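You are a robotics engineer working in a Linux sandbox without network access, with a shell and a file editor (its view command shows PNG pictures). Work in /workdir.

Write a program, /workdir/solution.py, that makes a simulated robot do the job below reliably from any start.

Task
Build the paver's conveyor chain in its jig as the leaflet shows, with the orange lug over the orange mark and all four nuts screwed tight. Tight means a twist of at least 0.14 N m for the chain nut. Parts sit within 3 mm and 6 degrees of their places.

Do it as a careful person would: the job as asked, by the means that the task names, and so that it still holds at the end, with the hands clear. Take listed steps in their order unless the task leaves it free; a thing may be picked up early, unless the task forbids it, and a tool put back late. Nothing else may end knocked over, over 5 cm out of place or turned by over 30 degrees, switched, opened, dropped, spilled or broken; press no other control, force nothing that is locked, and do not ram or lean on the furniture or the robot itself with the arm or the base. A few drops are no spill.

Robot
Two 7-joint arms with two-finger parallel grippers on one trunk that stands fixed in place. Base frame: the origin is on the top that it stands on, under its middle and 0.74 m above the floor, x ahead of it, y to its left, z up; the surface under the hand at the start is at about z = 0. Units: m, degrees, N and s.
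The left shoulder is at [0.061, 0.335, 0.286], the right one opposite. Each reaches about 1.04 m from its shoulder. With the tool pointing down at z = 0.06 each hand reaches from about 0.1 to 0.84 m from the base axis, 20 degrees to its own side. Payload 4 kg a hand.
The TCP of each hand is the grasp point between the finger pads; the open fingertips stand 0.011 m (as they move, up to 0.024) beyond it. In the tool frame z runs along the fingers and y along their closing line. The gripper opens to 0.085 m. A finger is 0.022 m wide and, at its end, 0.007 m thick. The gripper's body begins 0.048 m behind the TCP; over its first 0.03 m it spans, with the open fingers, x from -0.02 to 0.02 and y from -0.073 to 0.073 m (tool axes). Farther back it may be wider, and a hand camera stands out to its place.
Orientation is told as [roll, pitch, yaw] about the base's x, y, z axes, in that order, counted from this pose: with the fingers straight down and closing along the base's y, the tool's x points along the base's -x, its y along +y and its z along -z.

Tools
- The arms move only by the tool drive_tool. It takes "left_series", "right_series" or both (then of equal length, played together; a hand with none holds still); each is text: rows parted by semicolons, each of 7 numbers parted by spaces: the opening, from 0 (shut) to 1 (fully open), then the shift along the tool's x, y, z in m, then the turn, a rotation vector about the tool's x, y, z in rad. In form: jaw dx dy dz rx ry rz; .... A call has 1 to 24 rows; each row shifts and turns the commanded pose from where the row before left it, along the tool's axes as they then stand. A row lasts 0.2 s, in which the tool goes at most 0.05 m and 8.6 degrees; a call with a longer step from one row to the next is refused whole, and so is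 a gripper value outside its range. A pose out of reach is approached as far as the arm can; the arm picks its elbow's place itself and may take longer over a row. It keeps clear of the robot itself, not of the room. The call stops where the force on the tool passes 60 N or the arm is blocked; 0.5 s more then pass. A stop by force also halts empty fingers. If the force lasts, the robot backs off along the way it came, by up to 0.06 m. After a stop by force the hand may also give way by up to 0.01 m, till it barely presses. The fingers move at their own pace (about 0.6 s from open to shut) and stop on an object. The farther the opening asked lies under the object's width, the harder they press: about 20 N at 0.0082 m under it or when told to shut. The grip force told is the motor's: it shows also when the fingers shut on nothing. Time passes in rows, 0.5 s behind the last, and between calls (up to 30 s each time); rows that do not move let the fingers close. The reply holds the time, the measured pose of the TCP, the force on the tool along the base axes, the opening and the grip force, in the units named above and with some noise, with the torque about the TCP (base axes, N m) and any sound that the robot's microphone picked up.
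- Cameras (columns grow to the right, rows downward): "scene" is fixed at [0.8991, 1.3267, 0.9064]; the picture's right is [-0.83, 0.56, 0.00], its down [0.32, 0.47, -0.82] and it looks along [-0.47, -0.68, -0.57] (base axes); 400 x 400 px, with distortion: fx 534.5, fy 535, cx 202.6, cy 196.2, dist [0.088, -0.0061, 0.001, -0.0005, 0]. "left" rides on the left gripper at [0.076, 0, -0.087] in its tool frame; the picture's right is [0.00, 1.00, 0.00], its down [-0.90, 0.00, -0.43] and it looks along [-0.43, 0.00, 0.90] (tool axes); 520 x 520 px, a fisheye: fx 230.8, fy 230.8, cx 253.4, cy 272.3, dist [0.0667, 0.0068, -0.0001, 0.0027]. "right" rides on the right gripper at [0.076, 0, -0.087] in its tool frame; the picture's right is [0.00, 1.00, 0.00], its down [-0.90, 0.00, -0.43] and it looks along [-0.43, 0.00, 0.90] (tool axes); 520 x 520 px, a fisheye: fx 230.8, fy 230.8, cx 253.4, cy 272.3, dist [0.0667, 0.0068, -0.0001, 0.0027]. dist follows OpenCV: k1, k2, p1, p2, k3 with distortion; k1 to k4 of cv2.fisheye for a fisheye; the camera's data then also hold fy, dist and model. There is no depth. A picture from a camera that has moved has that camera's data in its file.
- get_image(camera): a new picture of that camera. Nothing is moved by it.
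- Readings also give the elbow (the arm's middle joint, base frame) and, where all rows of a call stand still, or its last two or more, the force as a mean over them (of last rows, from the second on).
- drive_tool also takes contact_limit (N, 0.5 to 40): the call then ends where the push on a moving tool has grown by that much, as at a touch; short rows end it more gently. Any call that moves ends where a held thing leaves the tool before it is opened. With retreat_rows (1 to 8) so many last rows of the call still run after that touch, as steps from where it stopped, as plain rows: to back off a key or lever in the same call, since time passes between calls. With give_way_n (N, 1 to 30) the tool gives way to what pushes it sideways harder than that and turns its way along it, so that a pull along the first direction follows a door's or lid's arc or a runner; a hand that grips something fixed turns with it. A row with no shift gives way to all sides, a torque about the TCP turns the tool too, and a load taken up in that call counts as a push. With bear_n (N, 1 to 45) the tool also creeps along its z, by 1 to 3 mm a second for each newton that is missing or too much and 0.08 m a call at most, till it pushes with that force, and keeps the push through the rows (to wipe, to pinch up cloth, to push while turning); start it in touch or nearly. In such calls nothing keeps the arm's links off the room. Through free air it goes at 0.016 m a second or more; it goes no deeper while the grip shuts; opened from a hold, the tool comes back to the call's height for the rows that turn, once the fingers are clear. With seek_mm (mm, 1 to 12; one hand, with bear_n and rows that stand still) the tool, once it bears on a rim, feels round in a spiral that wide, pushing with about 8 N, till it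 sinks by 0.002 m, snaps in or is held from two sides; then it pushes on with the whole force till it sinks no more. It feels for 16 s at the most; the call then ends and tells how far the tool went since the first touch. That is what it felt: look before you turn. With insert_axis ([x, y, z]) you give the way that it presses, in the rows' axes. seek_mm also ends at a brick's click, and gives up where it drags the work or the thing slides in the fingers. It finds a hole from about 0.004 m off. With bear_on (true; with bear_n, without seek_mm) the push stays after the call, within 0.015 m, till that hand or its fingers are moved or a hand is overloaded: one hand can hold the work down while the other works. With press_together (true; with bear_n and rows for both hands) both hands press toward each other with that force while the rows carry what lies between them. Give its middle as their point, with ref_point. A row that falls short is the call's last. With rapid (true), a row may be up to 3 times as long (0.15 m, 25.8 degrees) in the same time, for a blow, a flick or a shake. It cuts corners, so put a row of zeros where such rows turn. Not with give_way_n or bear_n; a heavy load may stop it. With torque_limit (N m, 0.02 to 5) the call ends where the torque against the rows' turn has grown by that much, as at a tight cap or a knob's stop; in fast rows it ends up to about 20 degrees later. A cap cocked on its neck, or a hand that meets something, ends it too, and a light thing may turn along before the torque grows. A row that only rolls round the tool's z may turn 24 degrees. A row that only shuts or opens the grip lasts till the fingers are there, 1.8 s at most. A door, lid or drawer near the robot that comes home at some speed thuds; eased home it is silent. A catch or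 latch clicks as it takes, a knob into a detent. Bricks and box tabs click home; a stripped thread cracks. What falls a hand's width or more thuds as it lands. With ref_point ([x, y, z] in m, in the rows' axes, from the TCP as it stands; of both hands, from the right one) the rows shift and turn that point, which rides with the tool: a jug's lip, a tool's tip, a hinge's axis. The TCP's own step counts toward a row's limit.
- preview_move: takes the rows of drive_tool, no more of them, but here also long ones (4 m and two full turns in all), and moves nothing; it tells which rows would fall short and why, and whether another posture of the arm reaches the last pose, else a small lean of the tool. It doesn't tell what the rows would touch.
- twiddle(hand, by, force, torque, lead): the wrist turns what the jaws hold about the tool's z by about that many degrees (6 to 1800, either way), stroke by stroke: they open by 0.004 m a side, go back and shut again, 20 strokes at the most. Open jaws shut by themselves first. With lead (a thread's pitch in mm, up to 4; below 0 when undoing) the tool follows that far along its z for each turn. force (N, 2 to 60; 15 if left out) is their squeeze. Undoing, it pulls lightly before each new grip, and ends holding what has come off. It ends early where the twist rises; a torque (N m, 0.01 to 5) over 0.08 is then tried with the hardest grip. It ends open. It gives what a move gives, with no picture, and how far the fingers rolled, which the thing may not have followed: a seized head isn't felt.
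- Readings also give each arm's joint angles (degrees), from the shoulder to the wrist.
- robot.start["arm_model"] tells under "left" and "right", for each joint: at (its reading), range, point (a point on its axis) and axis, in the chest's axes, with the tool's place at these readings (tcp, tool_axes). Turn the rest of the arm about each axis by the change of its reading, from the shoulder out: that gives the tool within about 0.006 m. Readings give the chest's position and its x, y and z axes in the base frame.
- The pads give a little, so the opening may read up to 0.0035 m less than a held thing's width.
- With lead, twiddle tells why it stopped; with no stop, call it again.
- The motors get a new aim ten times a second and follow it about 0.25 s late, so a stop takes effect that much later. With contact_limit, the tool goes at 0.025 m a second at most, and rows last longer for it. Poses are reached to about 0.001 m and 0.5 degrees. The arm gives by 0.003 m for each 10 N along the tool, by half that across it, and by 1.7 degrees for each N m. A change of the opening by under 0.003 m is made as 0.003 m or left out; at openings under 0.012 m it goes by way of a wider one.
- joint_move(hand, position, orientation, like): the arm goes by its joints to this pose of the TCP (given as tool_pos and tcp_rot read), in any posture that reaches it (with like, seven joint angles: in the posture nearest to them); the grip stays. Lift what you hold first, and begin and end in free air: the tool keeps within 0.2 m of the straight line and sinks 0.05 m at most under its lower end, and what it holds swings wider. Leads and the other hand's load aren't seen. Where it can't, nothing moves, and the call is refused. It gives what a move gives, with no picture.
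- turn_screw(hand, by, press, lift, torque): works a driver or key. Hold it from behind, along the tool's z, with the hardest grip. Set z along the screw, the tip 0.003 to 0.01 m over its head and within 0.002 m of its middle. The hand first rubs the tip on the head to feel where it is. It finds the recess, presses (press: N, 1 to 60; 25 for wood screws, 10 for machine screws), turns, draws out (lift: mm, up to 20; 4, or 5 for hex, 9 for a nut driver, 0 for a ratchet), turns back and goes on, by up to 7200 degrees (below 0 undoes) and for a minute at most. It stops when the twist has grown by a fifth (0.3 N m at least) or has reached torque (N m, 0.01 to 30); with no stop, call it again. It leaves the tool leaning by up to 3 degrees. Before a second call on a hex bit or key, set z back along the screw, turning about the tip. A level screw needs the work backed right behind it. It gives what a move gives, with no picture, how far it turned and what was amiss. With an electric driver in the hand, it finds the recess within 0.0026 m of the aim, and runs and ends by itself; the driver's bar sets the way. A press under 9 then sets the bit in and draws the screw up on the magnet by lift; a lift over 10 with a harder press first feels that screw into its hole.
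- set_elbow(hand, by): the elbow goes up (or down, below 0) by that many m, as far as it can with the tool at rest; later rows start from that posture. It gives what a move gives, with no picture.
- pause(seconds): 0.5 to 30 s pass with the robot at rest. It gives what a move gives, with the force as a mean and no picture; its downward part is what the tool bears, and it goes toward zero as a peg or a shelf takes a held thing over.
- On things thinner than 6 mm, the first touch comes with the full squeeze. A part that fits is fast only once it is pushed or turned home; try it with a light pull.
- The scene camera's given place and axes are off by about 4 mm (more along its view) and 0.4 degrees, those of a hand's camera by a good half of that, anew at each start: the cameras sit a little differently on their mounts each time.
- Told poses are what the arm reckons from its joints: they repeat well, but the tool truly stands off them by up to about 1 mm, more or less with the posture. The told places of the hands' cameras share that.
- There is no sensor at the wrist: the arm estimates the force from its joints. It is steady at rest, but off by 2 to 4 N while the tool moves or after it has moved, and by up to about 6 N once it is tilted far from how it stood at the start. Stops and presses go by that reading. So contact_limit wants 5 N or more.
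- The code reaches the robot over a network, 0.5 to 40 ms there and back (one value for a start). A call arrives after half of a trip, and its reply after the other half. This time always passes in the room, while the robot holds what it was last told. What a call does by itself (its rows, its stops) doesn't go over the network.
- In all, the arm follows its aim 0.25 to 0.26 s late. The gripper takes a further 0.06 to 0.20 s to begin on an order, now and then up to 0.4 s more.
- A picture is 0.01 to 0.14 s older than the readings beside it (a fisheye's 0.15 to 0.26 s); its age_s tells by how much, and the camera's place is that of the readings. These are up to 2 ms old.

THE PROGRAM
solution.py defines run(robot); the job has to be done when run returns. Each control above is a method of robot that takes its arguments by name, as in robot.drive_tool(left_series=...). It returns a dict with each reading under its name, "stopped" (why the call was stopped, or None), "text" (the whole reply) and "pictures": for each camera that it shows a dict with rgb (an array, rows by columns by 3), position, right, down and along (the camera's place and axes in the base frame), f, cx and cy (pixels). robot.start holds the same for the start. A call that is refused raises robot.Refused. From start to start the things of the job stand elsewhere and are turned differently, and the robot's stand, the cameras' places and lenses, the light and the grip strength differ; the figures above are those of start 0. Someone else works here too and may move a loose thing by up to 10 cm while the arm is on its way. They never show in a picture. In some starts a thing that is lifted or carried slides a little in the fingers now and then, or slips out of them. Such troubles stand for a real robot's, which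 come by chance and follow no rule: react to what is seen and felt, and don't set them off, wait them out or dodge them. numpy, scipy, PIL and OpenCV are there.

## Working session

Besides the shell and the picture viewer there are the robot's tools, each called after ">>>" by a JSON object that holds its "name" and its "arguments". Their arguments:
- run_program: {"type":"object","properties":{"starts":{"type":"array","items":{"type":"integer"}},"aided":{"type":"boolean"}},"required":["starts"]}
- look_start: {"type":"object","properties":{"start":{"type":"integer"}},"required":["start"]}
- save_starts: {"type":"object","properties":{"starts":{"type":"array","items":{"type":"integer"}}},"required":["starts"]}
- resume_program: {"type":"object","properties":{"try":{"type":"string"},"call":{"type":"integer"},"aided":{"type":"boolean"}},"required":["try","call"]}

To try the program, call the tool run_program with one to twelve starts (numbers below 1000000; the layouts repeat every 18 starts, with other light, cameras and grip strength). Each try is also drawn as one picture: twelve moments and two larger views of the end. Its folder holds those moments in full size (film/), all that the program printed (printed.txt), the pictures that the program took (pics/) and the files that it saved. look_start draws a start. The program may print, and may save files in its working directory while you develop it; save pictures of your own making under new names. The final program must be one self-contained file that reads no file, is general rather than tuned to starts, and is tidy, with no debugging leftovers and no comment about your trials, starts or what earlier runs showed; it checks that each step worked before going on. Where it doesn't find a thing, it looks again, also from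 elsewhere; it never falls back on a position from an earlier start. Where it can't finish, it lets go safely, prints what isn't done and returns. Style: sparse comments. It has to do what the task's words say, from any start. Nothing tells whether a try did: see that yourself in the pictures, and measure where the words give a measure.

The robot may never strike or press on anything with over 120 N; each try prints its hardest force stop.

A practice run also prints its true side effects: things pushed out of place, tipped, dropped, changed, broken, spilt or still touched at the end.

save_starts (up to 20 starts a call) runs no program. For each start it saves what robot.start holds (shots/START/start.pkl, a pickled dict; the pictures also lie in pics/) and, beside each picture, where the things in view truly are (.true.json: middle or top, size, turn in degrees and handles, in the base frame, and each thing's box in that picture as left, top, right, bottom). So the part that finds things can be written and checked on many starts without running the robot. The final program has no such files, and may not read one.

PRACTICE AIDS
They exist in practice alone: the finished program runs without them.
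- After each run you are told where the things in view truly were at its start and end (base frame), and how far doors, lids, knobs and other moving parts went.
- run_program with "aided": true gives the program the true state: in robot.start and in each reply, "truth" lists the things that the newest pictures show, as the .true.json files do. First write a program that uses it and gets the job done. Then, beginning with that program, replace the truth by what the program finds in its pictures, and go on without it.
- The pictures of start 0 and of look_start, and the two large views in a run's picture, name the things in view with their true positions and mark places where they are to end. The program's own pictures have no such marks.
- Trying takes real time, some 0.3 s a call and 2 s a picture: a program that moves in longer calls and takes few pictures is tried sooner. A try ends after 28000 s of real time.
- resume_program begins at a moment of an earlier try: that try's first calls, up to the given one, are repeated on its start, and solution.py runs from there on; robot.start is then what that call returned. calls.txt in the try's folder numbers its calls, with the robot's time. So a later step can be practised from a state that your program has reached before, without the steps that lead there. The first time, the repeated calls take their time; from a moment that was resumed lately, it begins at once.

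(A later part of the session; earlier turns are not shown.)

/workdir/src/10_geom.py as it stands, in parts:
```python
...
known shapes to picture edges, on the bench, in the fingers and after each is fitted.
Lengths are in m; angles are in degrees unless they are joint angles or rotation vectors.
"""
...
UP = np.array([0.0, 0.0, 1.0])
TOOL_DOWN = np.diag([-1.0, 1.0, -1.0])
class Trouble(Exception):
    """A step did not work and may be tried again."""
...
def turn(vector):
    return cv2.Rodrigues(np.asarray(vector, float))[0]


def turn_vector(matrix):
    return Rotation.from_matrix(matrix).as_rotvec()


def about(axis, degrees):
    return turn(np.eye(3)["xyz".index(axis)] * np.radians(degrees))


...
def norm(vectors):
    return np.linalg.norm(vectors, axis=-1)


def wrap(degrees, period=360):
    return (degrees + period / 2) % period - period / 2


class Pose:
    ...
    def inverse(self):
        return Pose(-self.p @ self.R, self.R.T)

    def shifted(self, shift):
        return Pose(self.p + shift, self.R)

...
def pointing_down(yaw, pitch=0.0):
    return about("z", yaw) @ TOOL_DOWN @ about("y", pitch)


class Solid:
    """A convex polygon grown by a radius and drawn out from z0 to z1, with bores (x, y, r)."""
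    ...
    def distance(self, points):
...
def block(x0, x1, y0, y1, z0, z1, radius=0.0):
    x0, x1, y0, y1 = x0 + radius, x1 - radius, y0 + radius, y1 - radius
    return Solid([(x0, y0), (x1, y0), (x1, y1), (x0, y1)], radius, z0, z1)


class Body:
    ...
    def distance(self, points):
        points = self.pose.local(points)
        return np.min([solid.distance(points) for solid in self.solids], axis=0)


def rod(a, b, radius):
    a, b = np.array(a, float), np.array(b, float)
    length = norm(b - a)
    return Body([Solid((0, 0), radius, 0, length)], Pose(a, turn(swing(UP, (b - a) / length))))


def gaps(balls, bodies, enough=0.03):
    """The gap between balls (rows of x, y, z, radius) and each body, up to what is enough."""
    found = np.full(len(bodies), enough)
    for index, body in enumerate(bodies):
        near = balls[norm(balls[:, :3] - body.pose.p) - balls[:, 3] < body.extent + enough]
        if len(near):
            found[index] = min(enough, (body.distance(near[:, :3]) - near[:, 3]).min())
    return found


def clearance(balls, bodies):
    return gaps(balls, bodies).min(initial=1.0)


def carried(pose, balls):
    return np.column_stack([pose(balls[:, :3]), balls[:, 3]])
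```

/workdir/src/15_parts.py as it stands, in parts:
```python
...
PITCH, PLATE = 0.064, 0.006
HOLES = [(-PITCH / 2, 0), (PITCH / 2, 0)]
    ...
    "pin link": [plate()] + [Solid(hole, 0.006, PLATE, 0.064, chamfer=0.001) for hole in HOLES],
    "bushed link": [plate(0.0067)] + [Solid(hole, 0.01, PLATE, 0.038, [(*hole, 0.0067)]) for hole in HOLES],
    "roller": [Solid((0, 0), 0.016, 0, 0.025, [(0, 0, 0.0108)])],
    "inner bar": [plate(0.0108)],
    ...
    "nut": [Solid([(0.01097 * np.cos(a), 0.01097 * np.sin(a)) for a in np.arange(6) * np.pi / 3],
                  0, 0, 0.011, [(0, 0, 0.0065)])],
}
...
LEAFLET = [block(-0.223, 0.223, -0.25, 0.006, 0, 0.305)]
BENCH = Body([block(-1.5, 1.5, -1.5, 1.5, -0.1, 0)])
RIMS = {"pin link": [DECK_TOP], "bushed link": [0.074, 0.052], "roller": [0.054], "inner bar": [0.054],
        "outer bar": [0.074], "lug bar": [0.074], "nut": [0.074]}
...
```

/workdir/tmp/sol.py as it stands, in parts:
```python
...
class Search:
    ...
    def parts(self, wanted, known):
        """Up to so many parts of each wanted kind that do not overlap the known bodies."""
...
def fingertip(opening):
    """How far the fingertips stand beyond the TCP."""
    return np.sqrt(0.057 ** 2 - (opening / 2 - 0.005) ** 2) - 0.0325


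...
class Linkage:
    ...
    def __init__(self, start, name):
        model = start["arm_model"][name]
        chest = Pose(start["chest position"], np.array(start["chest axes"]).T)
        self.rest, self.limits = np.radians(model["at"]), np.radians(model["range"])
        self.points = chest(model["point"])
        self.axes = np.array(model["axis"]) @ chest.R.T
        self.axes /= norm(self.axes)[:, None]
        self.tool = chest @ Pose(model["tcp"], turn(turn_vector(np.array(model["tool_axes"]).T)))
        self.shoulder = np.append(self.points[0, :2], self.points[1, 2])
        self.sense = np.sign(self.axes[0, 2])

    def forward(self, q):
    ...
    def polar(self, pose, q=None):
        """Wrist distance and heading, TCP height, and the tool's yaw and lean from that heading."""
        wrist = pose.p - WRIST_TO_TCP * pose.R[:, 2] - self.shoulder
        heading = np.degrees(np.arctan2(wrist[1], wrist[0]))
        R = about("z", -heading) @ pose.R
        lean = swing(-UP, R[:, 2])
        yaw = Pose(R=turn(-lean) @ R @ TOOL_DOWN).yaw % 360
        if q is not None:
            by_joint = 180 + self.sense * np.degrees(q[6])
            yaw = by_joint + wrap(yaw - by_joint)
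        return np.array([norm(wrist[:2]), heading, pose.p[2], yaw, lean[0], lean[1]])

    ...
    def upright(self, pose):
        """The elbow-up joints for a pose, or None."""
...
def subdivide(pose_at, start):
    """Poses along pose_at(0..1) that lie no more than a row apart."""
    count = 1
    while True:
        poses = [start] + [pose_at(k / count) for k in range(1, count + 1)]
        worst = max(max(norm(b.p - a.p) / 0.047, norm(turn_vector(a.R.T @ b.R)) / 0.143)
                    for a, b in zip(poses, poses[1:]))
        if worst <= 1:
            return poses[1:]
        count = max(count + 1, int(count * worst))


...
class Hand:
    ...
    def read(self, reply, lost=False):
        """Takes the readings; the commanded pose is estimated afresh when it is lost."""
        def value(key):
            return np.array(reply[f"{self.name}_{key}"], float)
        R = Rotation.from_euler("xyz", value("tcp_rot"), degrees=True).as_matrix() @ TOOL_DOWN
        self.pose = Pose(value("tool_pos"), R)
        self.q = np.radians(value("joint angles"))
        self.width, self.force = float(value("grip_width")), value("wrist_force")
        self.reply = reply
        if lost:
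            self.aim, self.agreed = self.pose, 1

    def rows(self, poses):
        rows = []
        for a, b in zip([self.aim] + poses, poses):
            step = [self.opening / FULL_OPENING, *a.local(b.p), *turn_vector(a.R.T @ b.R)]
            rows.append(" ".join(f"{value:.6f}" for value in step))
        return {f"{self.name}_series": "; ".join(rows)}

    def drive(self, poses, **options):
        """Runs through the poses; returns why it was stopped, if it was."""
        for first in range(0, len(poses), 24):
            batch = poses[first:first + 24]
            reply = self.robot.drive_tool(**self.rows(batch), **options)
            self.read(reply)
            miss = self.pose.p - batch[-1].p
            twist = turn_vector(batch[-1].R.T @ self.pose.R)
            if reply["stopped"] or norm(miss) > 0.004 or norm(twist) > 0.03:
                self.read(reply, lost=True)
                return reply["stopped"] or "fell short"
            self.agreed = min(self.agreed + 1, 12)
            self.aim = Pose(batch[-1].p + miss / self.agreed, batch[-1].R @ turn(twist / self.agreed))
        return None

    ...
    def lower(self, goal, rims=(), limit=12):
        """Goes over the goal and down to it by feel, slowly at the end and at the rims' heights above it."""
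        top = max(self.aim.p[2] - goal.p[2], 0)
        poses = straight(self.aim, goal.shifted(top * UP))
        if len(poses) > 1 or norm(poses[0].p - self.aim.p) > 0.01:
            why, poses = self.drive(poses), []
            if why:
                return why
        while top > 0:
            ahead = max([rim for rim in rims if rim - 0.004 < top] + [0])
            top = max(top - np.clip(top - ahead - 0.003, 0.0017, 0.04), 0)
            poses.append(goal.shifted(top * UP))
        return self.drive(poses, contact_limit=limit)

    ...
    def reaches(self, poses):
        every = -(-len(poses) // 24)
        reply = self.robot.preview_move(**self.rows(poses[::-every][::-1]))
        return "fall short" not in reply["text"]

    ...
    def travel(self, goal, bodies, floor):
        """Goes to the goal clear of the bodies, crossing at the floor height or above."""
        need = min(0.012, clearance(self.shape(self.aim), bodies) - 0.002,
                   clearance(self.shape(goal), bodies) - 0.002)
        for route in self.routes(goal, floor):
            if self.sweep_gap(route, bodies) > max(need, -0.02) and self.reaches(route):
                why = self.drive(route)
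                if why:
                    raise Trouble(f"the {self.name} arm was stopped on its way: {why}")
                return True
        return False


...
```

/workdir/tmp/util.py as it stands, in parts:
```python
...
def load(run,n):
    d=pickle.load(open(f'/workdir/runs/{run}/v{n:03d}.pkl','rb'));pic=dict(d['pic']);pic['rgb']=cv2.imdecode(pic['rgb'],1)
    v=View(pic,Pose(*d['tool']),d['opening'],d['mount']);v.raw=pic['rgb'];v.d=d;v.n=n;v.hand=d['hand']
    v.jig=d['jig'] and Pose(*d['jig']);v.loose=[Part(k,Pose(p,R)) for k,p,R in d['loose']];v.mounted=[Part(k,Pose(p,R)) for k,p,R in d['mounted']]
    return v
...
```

```bash
cd /workdir && git init -q 2>/dev/null; mkdir -p bak && cp -r src bak/src_v1 && python - <<'P'
s=open('src/10_geom.py').read()
a=s.index('def gaps(')
s=s[:a]+'''def gaps(balls, bodies, enough=0.03):
    """The least gap, up to what is enough, from each set of balls (x, y, z, radius) to each body."""
    flat = balls.reshape(-1, 4)
    found = np.full((*balls.shape[:-2], len(bodies)), enough)
    low, high = (flat[:, :3] - flat[:, 3:]).min(0), (flat[:, :3] + flat[:, 3:]).max(0)
    for index, body in enumerate(bodies):
        if norm(body.pose.p - np.clip(body.pose.p, low, high)) > body.extent + enough:
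            continue
        local = body.pose.local(flat[:, :3])
        gap = np.full(len(flat), enough)
        for solid in body.solids:
            reach = flat[:, 3:] + enough
            near = ((local > solid.low - reach) & (local < solid.high + reach)).all(-1)
            if near.any():
                gap[near] = np.minimum(gap[near], solid.distance(local[near]) - flat[near, 3])
        found[..., index] = gap.reshape(balls.shape[:-1]).min(-1)
    return found


def clearance(balls, bodies):
    return gaps(balls, bodies).min(-1, initial=1.0)


def stack(poses):
    return Pose([pose.p for pose in poses], [pose.R for pose in poses])


def sized(centres, radii):
    return np.concatenate([centres, np.broadcast_to(radii, centres.shape[:-1])[..., None]], -1)


def carried(pose, balls):
    """The balls as a pose, or each of a stack of poses, carries them."""
    return sized(balls[:, :3] @ np.swapaxes(pose.R, -1, -2) + pose.p[..., None, :], balls[:, 3])


def lowest(balls):
    return (balls[..., 2] - balls[..., 3]).min(-1)
'''
open('src/10_geom.py','w').write(s)
s=open('src/15_parts.py').read()
s=s.replace("[Solid(hole, 0.01, PLATE, 0.038, [(*hole, 0.0067)]) for hole in HOLES]","[Solid(hole, 0.01, PLATE, 0.038, [(*hole, 0.0067)], 0.0008)\n                                      for hole in HOLES]")
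s=s.replace("[(0, 0, 0.0108)])]","[(0, 0, 0.0108)], 0.0005)]").replace("0, 0, 0.011, [(0, 0, 0.0065)])]","0, 0, 0.011, [(0, 0, 0.0065)], 0.0006)]")
s=s.replace("BENCH = Body([block(-1.5, 1.5, -1.5, 1.5, -0.1, 0)])\n","")
open('src/15_parts.py','w').write(s)
P
cat > src/30_arm.py <<'P'


# ---------------------------------------------------------------- the robot

FULL_OPENING = 0.085
WRIST_TO_TCP = 0.3095
UPPER_ARM, FOREARM = 0.4208, 0.3144
CLEAR_HEIGHT = 0.09
ABOVE_PARTS = Body([block(-1.5, 1.5, -1.5, 1.5, -1, CLEAR_HEIGHT - 0.02)])
HAND_BALLS = [
    (0, 0, -0.088, 0.038), (0, 0, -0.13, 0.04), (0, 0, -0.18, 0.04), (0, 0, -0.24, 0.042),
    (0, 0, -0.31, 0.05), (0.082, 0, -0.102, 0.022), (0.05, 0, -0.125, 0.018),
    (0.065, 0.02, -0.17, 0.028), (0.065, -0.02, -0.17, 0.028), (-0.055, 0, -0.115, 0.026)]
TRUNK = [
    rod((0, 0, 0), (0, 0, 0.09), 0.045), Body([block(-0.12, 0.08, -0.026, 0.026, 0.08, 0.11)]),
    rod((0, 0, 0.1), (-0.09, 0, 0.8), 0.022), rod((-0.11, 0, 0.83), (0.0, 0, 0.83), 0.055),
    rod((0.06, 0.33, 0), (0.06, 0.33, 0.33), 0.05), rod((0.06, -0.33, 0), (0.06, -0.33, 0.33), 0.05)]


def fingertip(opening):
    """How far the fingertips stand beyond the TCP."""
    return np.sqrt(0.057 ** 2 - (opening / 2 - 0.005) ** 2) - 0.0325


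@functools.cache
def hand_balls(opening):
    tip, half = fingertip(opening), opening / 2
    finger = [(x, half + 0.0035, tip - 0.0035, 0.0035) for x in (-0.008, 0, 0.008)]
    finger += [(x, half + 0.005, tip - depth, 0.005) for x in (-0.006, 0.006) for depth in (0.012, 0.022)]
    finger += [(0, half + 0.01, tip - 0.036, 0.011), (0, half + 0.016, tip - 0.058, 0.017),
               (0, 0.04 + 0.16 * opening, -0.075, 0.02)]
    return np.array(finger + [(x, -y, z, r) for x, y, z, r in finger] + HAND_BALLS)


class Linkage:
    """How an arm stands, elbow up, for a pose of the tool or a stack of them."""

    def __init__(self, start, name):
        model = start["arm_model"][name]
        points = Pose(start["chest position"], np.array(start["chest axes"]).T)(model["point"])
        self.shoulder = np.append(points[0, :2], points[1, 2])
        self.sense = np.sign(model["axis"][0][2])

    def joints(self, pose):
        wrist = pose.p - WRIST_TO_TCP * pose.R[..., 2]
        span = norm(wrist - self.shoulder)[..., None]
        along = (wrist - self.shoulder) / span
        upward = UP - along * along[..., 2:]
        foot = (span ** 2 + UPPER_ARM ** 2 - FOREARM ** 2) / (2 * span)
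        rise = np.sqrt(np.maximum(UPPER_ARM ** 2 - foot ** 2, 0)) / norm(upward)[..., None]
        return self.shoulder + foot * along + rise * upward, wrist

    def spare(self, pose):
        """About how far the wrist is from where a joint reaches its limit."""
        elbow, wrist = self.joints(pose)
        span, out = norm(wrist - self.shoulder), norm((wrist - self.shoulder)[..., :2])
        bend = ((wrist - elbow) * pose.R[..., 2]).sum(-1) / FOREARM
        return np.min([span - 0.25, 0.725 - span, out - 0.15, 0.3 * (bend + 0.39)], axis=0)

    def balls(self, pose):
        elbow, wrist = self.joints(pose)
        upper = [self.shoulder + t * (elbow - self.shoulder) for t in (0.5, 0.75, 1)]
        return sized(np.stack(upper + [elbow + t * (wrist - elbow) for t in (0.2, 0.4, 0.6, 0.8)], -2), 0.048)

    def polar(self, pose):
        """Wrist distance and heading, TCP height, and the tool's yaw and lean from that heading."""
        _, y, z = np.moveaxis(pose.R, -1, 0)
        out = (pose.p - WRIST_TO_TCP * z - self.shoulder)[..., :2]
        outward = out / norm(out)[..., None]
        leftward = outward[..., ::-1] * (-1, 1)
        heading = np.degrees(np.arctan2(out[..., 1], out[..., 0]))
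        closing = y + y[..., 2:] / (1 - z[..., 2:]) * (z - UP)
        yaw = np.degrees(np.arctan2(-closing[..., 0], closing[..., 1])) - heading
        lean = z[..., :2] / np.sinc(np.arccos(np.clip(-z[..., 2:], -1, 1)) / np.pi)
        return np.stack([norm(out), heading, pose.p[..., 2], yaw % 360,
                         (lean * leftward).sum(-1), -(lean * outward).sum(-1)], -1)

    def from_polar(self, distance, heading, z, yaw, side=0.0, inward=0.0):
        facing = about("z", heading)
        R = facing @ turn((side, inward, 0)) @ pointing_down(yaw)
        p = self.shoulder + distance * facing[:, 0] + WRIST_TO_TCP * R[:, 2]
        return Pose((p[0], p[1], z), R)


def subdivide(pose_at, start):
    """Poses along pose_at(0..1) that lie no more than a row apart."""
    count = 1
    while True:
        poses = [start] + [pose_at(k / count) for k in range(1, count + 1)]
        worst = max(max(norm(b.p - a.p) / 0.047, norm(a.R - b.R).dot(norm(a.R - b.R)) ** 0.5 / 0.202)
                    for a, b in zip(poses, poses[1:]))
        if worst <= 1:
            return poses[1:]
        count = max(count + 1, int(count * worst))


def straight(start, goal):
    spin = turn_vector(start.R.T @ goal.R)
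    return subdivide(lambda t: Pose(start.p + t * (goal.p - start.p), start.R @ turn(t * spin)), start)


def detours(start, goal):
    """Ways between two polar poses as lists of keys, the shorter ones first."""
    def length(keys):
        return norm(np.diff(keys, axis=0) * (1, 0.008, 1, 0.006, 0.3, 0.3)).sum()

    chance = np.random.default_rng(0)
    ways = [[start, goal]]
    for _ in range(400):
        a, b = (key + np.eye(6)[2] * max(chance.uniform(-0.15, 0.3), 0) for key in (start, goal))
        vias = [a + t * (b - a) for t in np.sort(chance.uniform(-0.3, 1.3, chance.integers(3)).clip(0, 1))]
        for via in vias:
            free = [chance.uniform(0.26, 0.6), via[1] + chance.normal(0, 15), chance.uniform(0.12, 0.55),
                    chance.uniform(40, 320), 0, 0]
            via[:] = np.where(chance.random(6) < 0.55, free, via)
        ways.append([start, a, *vias, b, goal])
    return sorted({round(length(keys), 2): keys for keys in ways[::-1]}.values(), key=length)


class Hand:
    def __init__(self, robot, name):
        self.robot, self.name = robot, name
        self.linkage = Linkage(robot.start, name)
        self.opening = FULL_OPENING
        self.mount_error = np.zeros(6)
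        self.load = np.zeros((0, 4))
        self.shunned = []
        self.read(robot.start, lost=True)

    def read(self, reply, lost=False):
        """Takes the readings; the commanded pose is estimated afresh when it is lost."""
        def value(key):
            return np.array(reply[f"{self.name}_{key}"], float)
        R = Rotation.from_euler("xyz", value("tcp_rot"), degrees=True).as_matrix() @ TOOL_DOWN
        self.pose = Pose(value("tool_pos"), R)
        self.width, self.elbow, self.roll = float(value("grip_width")), value("elbow"), value("joint angles")[6]
        if lost:
            self.aim, self.agreed = self.pose, 1

    def rows(self, poses):
        rows = []
        for a, b in zip([self.aim] + poses, poses):
            step = [self.opening / FULL_OPENING, *a.local(b.p), *turn_vector(a.R.T @ b.R)]
            rows.append(" ".join(f"{value:.6f}" for value in step))
        return {f"{self.name}_series": "; ".join(rows)}

    def drive(self, poses, **options):
        """Runs through the poses; returns why it was stopped, if it was."""
        for first in range(0, len(poses), 24):
            batch = poses[first:first + 24]
            offset = self.aim @ poses[first - 1].inverse() if first else Pose()
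            reply = self.robot.drive_tool(**self.rows(batch), **options)
            self.read(reply)
            miss = self.pose.p - batch[-1].p
            twist = turn_vector(batch[-1].R.T @ self.pose.R)
            if reply["stopped"] or norm(miss) > 0.006 or norm(twist) > 0.04:
                self.read(reply, lost=True)
                return reply["stopped"] or "it fell short"
            self.aim = batch[-1]
        self.agreed = min(self.agreed + 1, 12)
        self.aim = Pose(self.aim.p + miss / self.agreed, self.aim.R @ turn(twist / self.agreed))
        return None

    def lower(self, goal, rims=(), limit=12):
        """Goes over the goal and down to it by feel, slowly at the end and at the rims' heights above it."""
        top = max(self.aim.p[2] - goal.p[2], 1e-4)
        poses = straight(self.aim, goal.shifted(top * UP))
        if len(poses) > 1 or norm(poses[0].p - self.aim.p) > 0.01:
            why, poses = self.drive(poses), []
            if why:
                return why
        while top > 0:
            ahead = max([rim for rim in rims if rim - 0.004 < top] + [0])
            top = max(top - np.clip(top - ahead - 0.003, 0.0017, 0.04), 0)
            poses.append(goal.shifted(top * UP))
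        return self.drive(poses, contact_limit=limit)

    def hover(self, pose):
        """The pose straight above in which the hand and its load clear the tops of the parts."""
        return pose.shifted(max(CLEAR_HEIGHT - lowest(self.shape(pose)), 0) * UP)

    def rise(self):
        goal = self.hover(self.aim)
        return self.drive(straight(self.aim, goal)) if goal.p[2] > self.aim.p[2] + 0.004 else None

    def jaws(self, opening):
        self.opening = min(opening, FULL_OPENING)
        self.read(self.robot.drive_tool(**self.rows([self.aim])))

    def shape(self, pose):
        return carried(pose, np.vstack([hand_balls(self.opening), self.load]))

    def bodies(self):
        wrist = self.linkage.joints(self.pose)[1]
        return [rod(self.linkage.shoulder, self.elbow, 0.055), rod(self.elbow, wrist, 0.05),
                rod(wrist - 0.05 * self.pose.R[:, 2], self.pose((0, 0, 0.02)), 0.075)]

    def routes(self, goal, room, robot):
        """Ways round the shoulder to the goal that keep clear of the room and the rest of the robot."""
        def margins(poses):
            return np.concatenate([gaps(self.shape(poses), room + robot), gaps(self.linkage.balls(poses), room),
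                                   self.linkage.spare(poses)[:, None] + 0.012], -1).min(0)

        start = self.linkage.polar(self.aim)
        by_joint = 180 + self.linkage.sense * self.roll
        start[3] = by_joint + wrap(start[3] - by_joint)
        need = np.minimum(margins(stack([self.aim, goal])) - 0.002, 0.012)
        for keys in detours(start, self.linkage.polar(goal)):
            route = [self.aim]
            for one, two in zip(keys, keys[1:]):
                if norm(two - one) > 1e-6:
                    route += subdivide(lambda t: self.linkage.from_polar(*(one + t * (two - one))), route[-1])
            if (margins(stack(route)) > need).all():
                yield route[1:] or [goal]

    def travel(self, goal, room, robot, then=()):
        """Goes to the goal if there is a way there, and on from there through the further poses."""
        room = [*room, ABOVE_PARTS]
        body = np.vstack([self.shape(goal), self.linkage.balls(goal)])
        if self.linkage.spare(goal) < -0.005 or clearance(body, room) < 0:
            return False
        for route in itertools.islice(self.routes(goal, room, robot), 0, 60, 1):
            every = -(-len(route) // (24 - len(then)))
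            verdict = self.robot.preview_move(**self.rows([*route[::-every][::-1], *then]))["text"]
            if "no clear posture" in verdict:
                break
            if "fall short" not in verdict:
                why = self.drive(route)
                if why:
                    raise Trouble(f"the {self.name} arm was stopped on its way: {why}")
                if self.linkage.joints(self.pose)[0][2] - self.elbow[2] > 0.012:
                    self.read(self.robot.set_elbow(hand=self.name, by=0.3))
                return True
        return False
P
sed -i '/offset = self.aim @ poses\[first - 1\]/d; s/itertools.islice(self.routes(goal, room, robot), 0, 60, 1)/itertools.islice(self.routes(goal, room, robot), 25)/; s/norm(a.R - b.R).dot(norm(a.R - b.R)) \*\* 0.5 \/ 0.202/norm((a.R - b.R).ravel()) \/ 0.202/' src/30_arm.py
python - <<'P'
import sys;sys.path.insert(0,'/workdir/tmp')
import importlib.util,pickle,numpy as np,glob
def mod(name,files):
    m=type(sys)(name);exec(''.join(open(f).read() for f in files),m.__dict__);return m
old=mod('o',sorted(glob.glob('/workdir/bak/src_v1/[123]*.py')));new=mod('n',sorted(glob.glob('/workdir/src/[123]*.py')))
st=pickle.load(open('/workdir/shots/0/start.pkl','rb'));A=old.Linkage(st,'left');B=new.Linkage(st,'left');print(A.shoulder,B.shoulder,A.sense,B.sense)
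r=np.random.default_rng(1);n=[0,0,0,0];e=0;el=0
for i in range(600):
    k=np.array([r.uniform(.2,.76),r.uniform(-120,120),r.uniform(0,.4),r.uniform(25,335),r.normal(0,.1),r.normal(0,.4)])
    p=B.from_polar(*k);e=max(e,abs(B.polar(p)-k).max(),abs(A.polar(old.Pose(p.p,p.R))-k).max());q=A.upright(old.Pose(p.p,p.R));n[2*(q is not None)+int(B.spare(p)>0)]+=1
    if q is not None: el=max(el,np.linalg.norm(A.forward(q)[1][3]-B.joints(p)[0]))
print(e,n,el)
d=[]
for f in glob.glob('/workdir/runs/012_start2[089]/v*.pkl'):
    v=pickle.load(open(f,'rb'))
    if v['hand']=='left': E=A.forward(v['q'])[1][3];I=B.joints(new.Pose(*v['tool']))[0];d.append([I[2]-E[2],np.linalg.norm(I-E)])
print(np.percentile(d,[0,10,50,90,100],axis=0).round(3).T)
P
```

```text
[0.059968 0.330124 0.2858  ] [0.059968 0.330124 0.2858  ] -1.0 -1.0
5.684341886080802e-14 [105, 0, 1, 494] 0.05893924248841705
[[-0.    -0.     0.001  0.007  0.015]
 [ 0.     0.004  0.026  0.068  0.103]]
```

```bash
cd /workdir && ls -la . src dev tmp bak/src_v1 | head -100 && wc -l src/* dev/* && cat build.sh resume.sh
```

```text
.:
total 120
drwxr-xr-x 10 agent agent  4096 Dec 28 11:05 .
drwxr-xr-x 22 root  root   4096 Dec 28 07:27 ..
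drwxr-xr-x  3 agent agent  4096 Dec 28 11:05 bak
-rwxr-xr-x  1 agent agent   178 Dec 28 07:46 build.sh
drwxr-xr-x  2 agent agent  4096 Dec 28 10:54 dev
drwxr-xr-x  2 agent agent  4096 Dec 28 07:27 pics
-rwxr-xr-x  1 agent agent   370 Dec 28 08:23 resume.sh
drwxr-xr-x 39 agent agent  4096 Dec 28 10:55 runs
drwxr-xr-x 20 agent agent  4096 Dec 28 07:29 shots
-rw-r--r--  1 agent agent 70298 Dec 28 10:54 solution.py
drwxr-xr-x  2 agent agent  4096 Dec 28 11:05 src
drwxr-xr-x  3 agent agent  4096 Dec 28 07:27 start0
drwxr-xr-x  2 agent agent  4096 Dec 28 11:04 tmp

bak/src_v1:
total 84
drwxr-xr-x 2 agent agent  4096 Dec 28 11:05 .
drwxr-xr-x 3 agent agent  4096 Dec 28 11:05 ..
-rw-r--r-- 1 agent agent  5302 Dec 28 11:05 10_geom.py
-rw-r--r-- 1 agent agent  2348 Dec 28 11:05 15_parts.py
-rw-r--r-- 1 agent agent 13318 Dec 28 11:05 20_vision.py
-rw-r--r-- 1 agent agent 10773 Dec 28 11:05 25_find.py
-rw-r--r-- 1 agent agent 11356 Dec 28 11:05 30_arm.py
-rw-r--r-- 1 agent agent  4230 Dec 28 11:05 40_plan.py
-rw-r--r-- 1 agent agent 16307 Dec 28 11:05 50_job.py

dev:
total 52
drwxr-xr-x  2 agent agent 4096 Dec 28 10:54 .
drwxr-xr-x 10 agent agent 4096 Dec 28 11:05 ..
-rw-r--r--  1 agent agent 2325 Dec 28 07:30 base0.py
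-rw-r--r--  1 agent agent 5241 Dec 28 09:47 dbg.py
-rw-r--r--  1 agent agent  729 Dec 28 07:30 e1.py
-rw-r--r--  1 agent agent 1588 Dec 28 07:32 e2.py
-rw-r--r--  1 agent agent 1883 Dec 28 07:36 e3.py
-rw-r--r--  1 agent agent 1363 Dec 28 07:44 e4.py
-rw-r--r--  1 agent agent 1820 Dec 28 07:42 e5.py
-rw-r--r--  1 agent agent  682 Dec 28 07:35 kin0.py
-rw-r--r--  1 agent agent  608 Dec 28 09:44 x1.py
-rw-r--r--  1 agent agent 1423 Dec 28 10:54 x2.py

src:
total 84
drwxr-xr-x  2 agent agent  4096 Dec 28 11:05 .
drwxr-xr-x 10 agent agent  4096 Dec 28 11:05 ..
-rw-r--r--  1 agent agent  6193 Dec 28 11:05 10_geom.py
-rw-r--r--  1 agent agent  2357 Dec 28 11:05 15_parts.py
-rw-r--r--  1 agent agent 13318 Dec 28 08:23 20_vision.py
-rw-r--r--  1 agent agent 10773 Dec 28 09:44 25_find.py
-rw-r--r--  1 agent agent 11220 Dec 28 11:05 30_arm.py
-rw-r--r--  1 agent agent  4230 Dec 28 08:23 40_plan.py
-rw-r--r--  1 agent agent 16307 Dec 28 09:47 50_job.py

tmp:
total 23048
drwxr-xr-x  2 agent agent    4096 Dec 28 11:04 .
drwxr-xr-x 10 agent agent    4096 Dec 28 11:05 ..
-rw-r--r--  1 agent agent 1564845 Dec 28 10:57 a.png
-rw-r--r--  1 agent agent  650568 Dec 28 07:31 b.png
-rw-r--r--  1 agent agent    3143 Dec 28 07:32 cam.py
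-rw-r--r--  1 agent agent    3007 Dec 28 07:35 k.py
-rw-r--r--  1 agent agent  122154 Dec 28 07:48 lay.png
-rw-r--r--  1 agent agent    1294 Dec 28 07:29 lay.py
-rw-r--r--  1 agent agent 3627077 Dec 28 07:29 left0.png
-rw-r--r--  1 agent agent 3653274 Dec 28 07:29 left1.png
-rw-r--r--  1 agent agent  992102 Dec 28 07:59 res.pkl
-rw-r--r--  1 agent agent   21835 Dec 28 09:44 resume.py
-rw-r--r--  1 agent agent 3903784 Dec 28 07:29 right0.png
-rw-r--r--  1 agent agent 3930843 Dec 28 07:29 right1.png
-rw-r--r--  1 agent agent 2442342 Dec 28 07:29 scene0.png
-rw-r--r--  1 agent agent 2499036 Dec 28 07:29 scene1.png
-rw-r--r--  1 agent agent     473 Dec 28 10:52 show.py
-rw-r--r--  1 agent agent   63634 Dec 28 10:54 sol.py
-rw-r--r--  1 agent agent     360 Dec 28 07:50 t1.py
-rw-r--r--  1 agent agent    1444 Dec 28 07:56 t2.py
-rw-r--r--  1 agent agent    1182 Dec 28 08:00 t3.py
-rw-r--r--  1 agent agent    1062 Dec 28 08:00 t4.py
-rw-r--r--  1 agent agent    1104 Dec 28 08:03 t5.py
-rw-r--r--  1 agent agent    1285 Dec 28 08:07 t6.py
-rw-r--r--  1 agent agent     551 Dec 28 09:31 t7.py
-rw-r--r--  1 agent agent     717 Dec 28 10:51 t8.py
-rw-r--r--  1 agent agent    1365 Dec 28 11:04 t9.py
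-rw-r--r--  1 agent agent    3153 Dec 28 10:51 util.py
-rw-r--r--  1 agent agent     105 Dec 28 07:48 v1.py
-rw-r--r--  1 agent agent    1072 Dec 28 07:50 v2.py
-rw-r--r--  1 agent agent   25618 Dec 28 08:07 worlds.pkl
  181 src/10_geom.py
   43 src/15_parts.py
  258 src/20_vision.py
  221 src/25_find.py
  233 src/30_arm.py
  101 src/40_plan.py
  358 src/50_job.py
   45 dev/base0.py
   88 dev/dbg.py
   16 dev/e1.py
   32 dev/e2.py
   31 dev/e3.py
   27 dev/e4.py
   32 dev/e5.py
   13 dev/kin0.py
   13 dev/x1.py
   24 dev/x2.py
 1716 total
#!/bin/bash
# usage: build.sh [extra files]  -> solution.py ; also tmp/sol.py for offline tests
cd /workdir; cat src/[0-9]*.py "$@" > solution.py; cat src/[0-9]*.py > tmp/sol.py
#!/bin/bash
# usage: resume.sh run step [until] [extra]
cd /workdir; python - "$@" <<'P'
import sys,pickle
S=pickle.load(open(f'runs/{sys.argv[1]}/states.pkl','rb'))[int(sys.argv[2])];S['until']=int(sys.argv[3]) if len(sys.argv)>3 else 99
open('tmp/resume.py','w').write(f'_RESUME={pickle.dumps(S)!r}\n');print('call',S['call'])
P
./build.sh dev/dbg.py tmp/resume.py $4
```

```bash
cd /workdir && cat src/00*.py src/10_geom.py src/15_parts.py
```

```text
"""Builds the paver's conveyor chain in its jig.

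The hand cameras are calibrated on the jig. Parts are found and measured by fitting their
known shapes to picture edges, on the bench, in the fingers and after each is fitted.
Lengths are in m; angles are in degrees unless they are joint angles or rotation vectors.
"""
import functools
import itertools
from typing import NamedTuple

import cv2
import numpy as np
from scipy.spatial.transform import Rotation

UP = np.array([0.0, 0.0, 1.0])
TOOL_DOWN = np.diag([-1.0, 1.0, -1.0])


class Trouble(Exception):
    """A step did not work and may be tried again."""


# ---------------------------------------------------------------- geometry

def turn(vector):
    return cv2.Rodrigues(np.asarray(vector, float))[0]


def turn_vector(matrix):
    return Rotation.from_matrix(matrix).as_rotvec()


def about(axis, degrees):
    return turn(np.eye(3)["xyz".index(axis)] * np.radians(degrees))


def swing(source, target):
    """The least turn that takes one unit vector to another, as a rotation vector."""
    axis = np.cross(source, target)
    sine = np.linalg.norm(axis)
    return axis * np.arctan2(sine, source @ target) / max(sine, 1e-9)


def norm(vectors):
    return np.linalg.norm(vectors, axis=-1)


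def wrap(degrees, period=360):
    return (degrees + period / 2) % period - period / 2


class Pose:
    def __init__(self, p=(0, 0, 0), R=np.eye(3)):
        self.p, self.R = np.array(p, float), np.array(R, float)

    def __matmul__(self, other):
        return Pose(self(other.p), self.R @ other.R)

    def __call__(self, points):
        return np.asarray(points) @ self.R.T + self.p

    def local(self, points):
        return (np.asarray(points) - self.p) @ self.R

    def inverse(self):
        return Pose(-self.p @ self.R, self.R.T)

    def shifted(self, shift):
        return Pose(self.p + shift, self.R)

    def nudged(self, step):
        """Shifted by step[:3] and turned about its origin by step[3:], in its own axes."""
        return self @ Pose(step[:3], turn(step[3:]))

    @property
    def yaw(self):
        return np.degrees(np.arctan2(self.R[1, 0], self.R[0, 0]))

    @property
    def heading(self):
        """Level axes whose y runs along this pose's y."""
        return about("z", np.degrees(np.arctan2(-self.R[0, 1], self.R[1, 1])))

    @property
    def tilt(self):
        return np.degrees(np.arccos(np.clip(self.R[2, 2], -1, 1)))


def level(x, y, z=0.0, yaw=0.0):
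    return Pose((x, y, z), about("z", yaw))


def pointing_down(yaw, pitch=0.0):
    return about("z", yaw) @ TOOL_DOWN @ about("y", pitch)


class Solid:
    """A convex polygon grown by a radius and drawn out from z0 to z1, with bores (x, y, r)."""

    def __init__(self, corners, radius, z0, z1, bores=(), chamfer=0.0):
        self.corners = np.array(corners, float).reshape(-1, 2)
        self.sides = np.roll(self.corners, -1, axis=0) - self.corners
        self.radius, self.z0, self.z1 = radius, z0, z1
        self.bores, self.chamfer = bores, chamfer
        self.low = np.append(self.corners.min(0) - radius, z0)
        self.high = np.append(self.corners.max(0) + radius, z1)

    def distance(self, points):
        offset = points[..., None, :2] - self.corners
        along = (offset * self.sides).sum(-1) / np.maximum((self.sides ** 2).sum(-1), 1e-12)
        flat = norm(offset - np.clip(along, 0, 1)[..., None] * self.sides).min(-1)
        if len(self.corners) > 2:
            left = self.sides[:, 0] * offset[..., 1] - self.sides[:, 1] * offset[..., 0]
            flat = np.where((left > 0).all(-1), -flat, flat)
        flat = flat - self.radius
        for x, y, r in self.bores:
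            flat = np.maximum(flat, r - norm(points[..., :2] - (x, y)))
        tall = np.maximum(self.z0 - points[..., 2], points[..., 2] - self.z1)
        outside = np.hypot(np.maximum(flat, 0), np.maximum(tall, 0))
        return outside + np.minimum(np.maximum(flat, tall), 0)


def block(x0, x1, y0, y1, z0, z1, radius=0.0):
    x0, x1, y0, y1 = x0 + radius, x1 - radius, y0 + radius, y1 - radius
    return Solid([(x0, y0), (x1, y0), (x1, y1), (x0, y1)], radius, z0, z1)


class Body:
    def __init__(self, solids, pose=Pose()):
        self.solids, self.pose = solids, pose
        self.extent = max(norm(np.maximum(-solid.low, solid.high)) for solid in solids)

    def distance(self, points):
        points = self.pose.local(points)
        return np.min([solid.distance(points) for solid in self.solids], axis=0)


def rod(a, b, radius):
    a, b = np.array(a, float), np.array(b, float)
    length = norm(b - a)
    return Body([Solid((0, 0), radius, 0, length)], Pose(a, turn(swing(UP, (b - a) / length))))


def gaps(balls, bodies, enough=0.03):
    """The least gap, up to what is enough, from each set of balls (x, y, z, radius) to each body."""
    flat = balls.reshape(-1, 4)
    found = np.full((*balls.shape[:-2], len(bodies)), enough)
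    low, high = (flat[:, :3] - flat[:, 3:]).min(0), (flat[:, :3] + flat[:, 3:]).max(0)
    for index, body in enumerate(bodies):
        if norm(body.pose.p - np.clip(body.pose.p, low, high)) > body.extent + enough:
            continue
        local = body.pose.local(flat[:, :3])
        gap = np.full(len(flat), enough)
        for solid in body.solids:
            reach = flat[:, 3:] + enough
            near = ((local > solid.low - reach) & (local < solid.high + reach)).all(-1)
            if near.any():
                gap[near] = np.minimum(gap[near], solid.distance(local[near]) - flat[near, 3])
        found[..., index] = gap.reshape(balls.shape[:-1]).min(-1)
    return found


def clearance(balls, bodies):
    return gaps(balls, bodies).min(-1, initial=1.0)


def stack(poses):
    return Pose([pose.p for pose in poses], [pose.R for pose in poses])


def sized(centres, radii):
    return np.concatenate([centres, np.broadcast_to(radii, centres.shape[:-1])[..., None]], -1)


def carried(pose, balls):
    """The balls as a pose, or each of a stack of poses, carries them."""
    return sized(balls[:, :3] @ np.swapaxes(pose.R, -1, -2) + pose.p[..., None, :], balls[:, 3])


def lowest(balls):
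    return (balls[..., 2] - balls[..., 3]).min(-1)

# ---------------------------------------------------------------- the parts

PITCH, PLATE = 0.064, 0.006
HOLES = [(-PITCH / 2, 0), (PITCH / 2, 0)]
BASE_TOP, DECK_TOP, RACK_TOP = 0.01, 0.016, 0.013


def plate(bore=None):
    return Solid(HOLES, 0.018, 0, PLATE, [(x, y, bore) for x, y in HOLES] if bore else [])


SHAPES = {
    "pin link": [plate()] + [Solid(hole, 0.006, PLATE, 0.064, chamfer=0.001) for hole in HOLES],
    "bushed link": [plate(0.0067)] + [Solid(hole, 0.01, PLATE, 0.038, [(*hole, 0.0067)], 0.0008)
                                      for hole in HOLES],
    "roller": [Solid((0, 0), 0.016, 0, 0.025, [(0, 0, 0.0108)], 0.0005)],
    "inner bar": [plate(0.0108)],
    "outer bar": [plate(0.007)],
    "lug bar": [plate(0.007), Solid([(-0.016, 0.013), (0.016, 0.013), (0, 0.031)], 0.009, 0, PLATE,
                                    [(0, 0.029, 0.005)])],
    "nut": [Solid([(0.01097 * np.cos(a), 0.01097 * np.sin(a)) for a in np.arange(6) * np.pi / 3],
                  0, 0, 0.011, [(0, 0, 0.0065)], 0.0006)],
}
COUNTS = {"pin link": 2, "bushed link": 3, "roller": 6, "inner bar": 3, "outer bar": 1, "lug bar": 1, "nut": 4}
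SYMMETRY = {**dict.fromkeys(SHAPES, 180), "roller": 1, "lug bar": 360, "nut": 60}
MARK = block(0.0335, 0.094, 0.033, 0.0445, BASE_TOP, BASE_TOP)
POSTS = [Solid((side * 2.5 * PITCH, 0), 0.006, DECK_TOP, 0.052, chamfer=0.001) for side in (-1, 1)]
JIG = [block(-0.21, 0.21, -0.05, 0.05, 0, BASE_TOP, 0.008), MARK, *POSTS,
       block(-0.1855, 0.1855, -0.028, 0.028, BASE_TOP, DECK_TOP),
       *[block(x - 0.0524, x + 0.0524, -0.0203, 0.0203, DECK_TOP, DECK_TOP) for x in (-PITCH, PITCH)]]
DECK = [block(-0.1855, 0.1855, -0.028, 0.028, 0, DECK_TOP - 0.0005), *POSTS]
PAGE = block(-0.215, 0.215, -0.297, 0, -0.0005, 0)
LEAFLET = [block(-0.223, 0.223, -0.25, 0.006, 0, 0.305)]
RIMS = {"pin link": [DECK_TOP], "bushed link": [0.074, 0.052], "roller": [0.054], "inner bar": [0.054],
        "outer bar": [0.074], "lug bar": [0.074], "nut": [0.074]}
RECIPE = [
    *[("pin link", u, BASE_TOP) for u in (1, -1)],
    *[("bushed link", u, DECK_TOP) for u in (0, 2, -2)],
    *[("roller", u, DECK_TOP + PLATE) for u in (2.5, 1.5, 0.5, -0.5, -1.5, -2.5)],
    *[("inner bar", u, 0.047) for u in (2, 0, -2)],
    ("outer bar", -1, 0.054), ("lug bar", 1, 0.054),
    *[("nut", u, 0.06) for u in (1.5, 0.5, -0.5, -1.5)]]cat: 'src/00*.py': No such file or directory
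```

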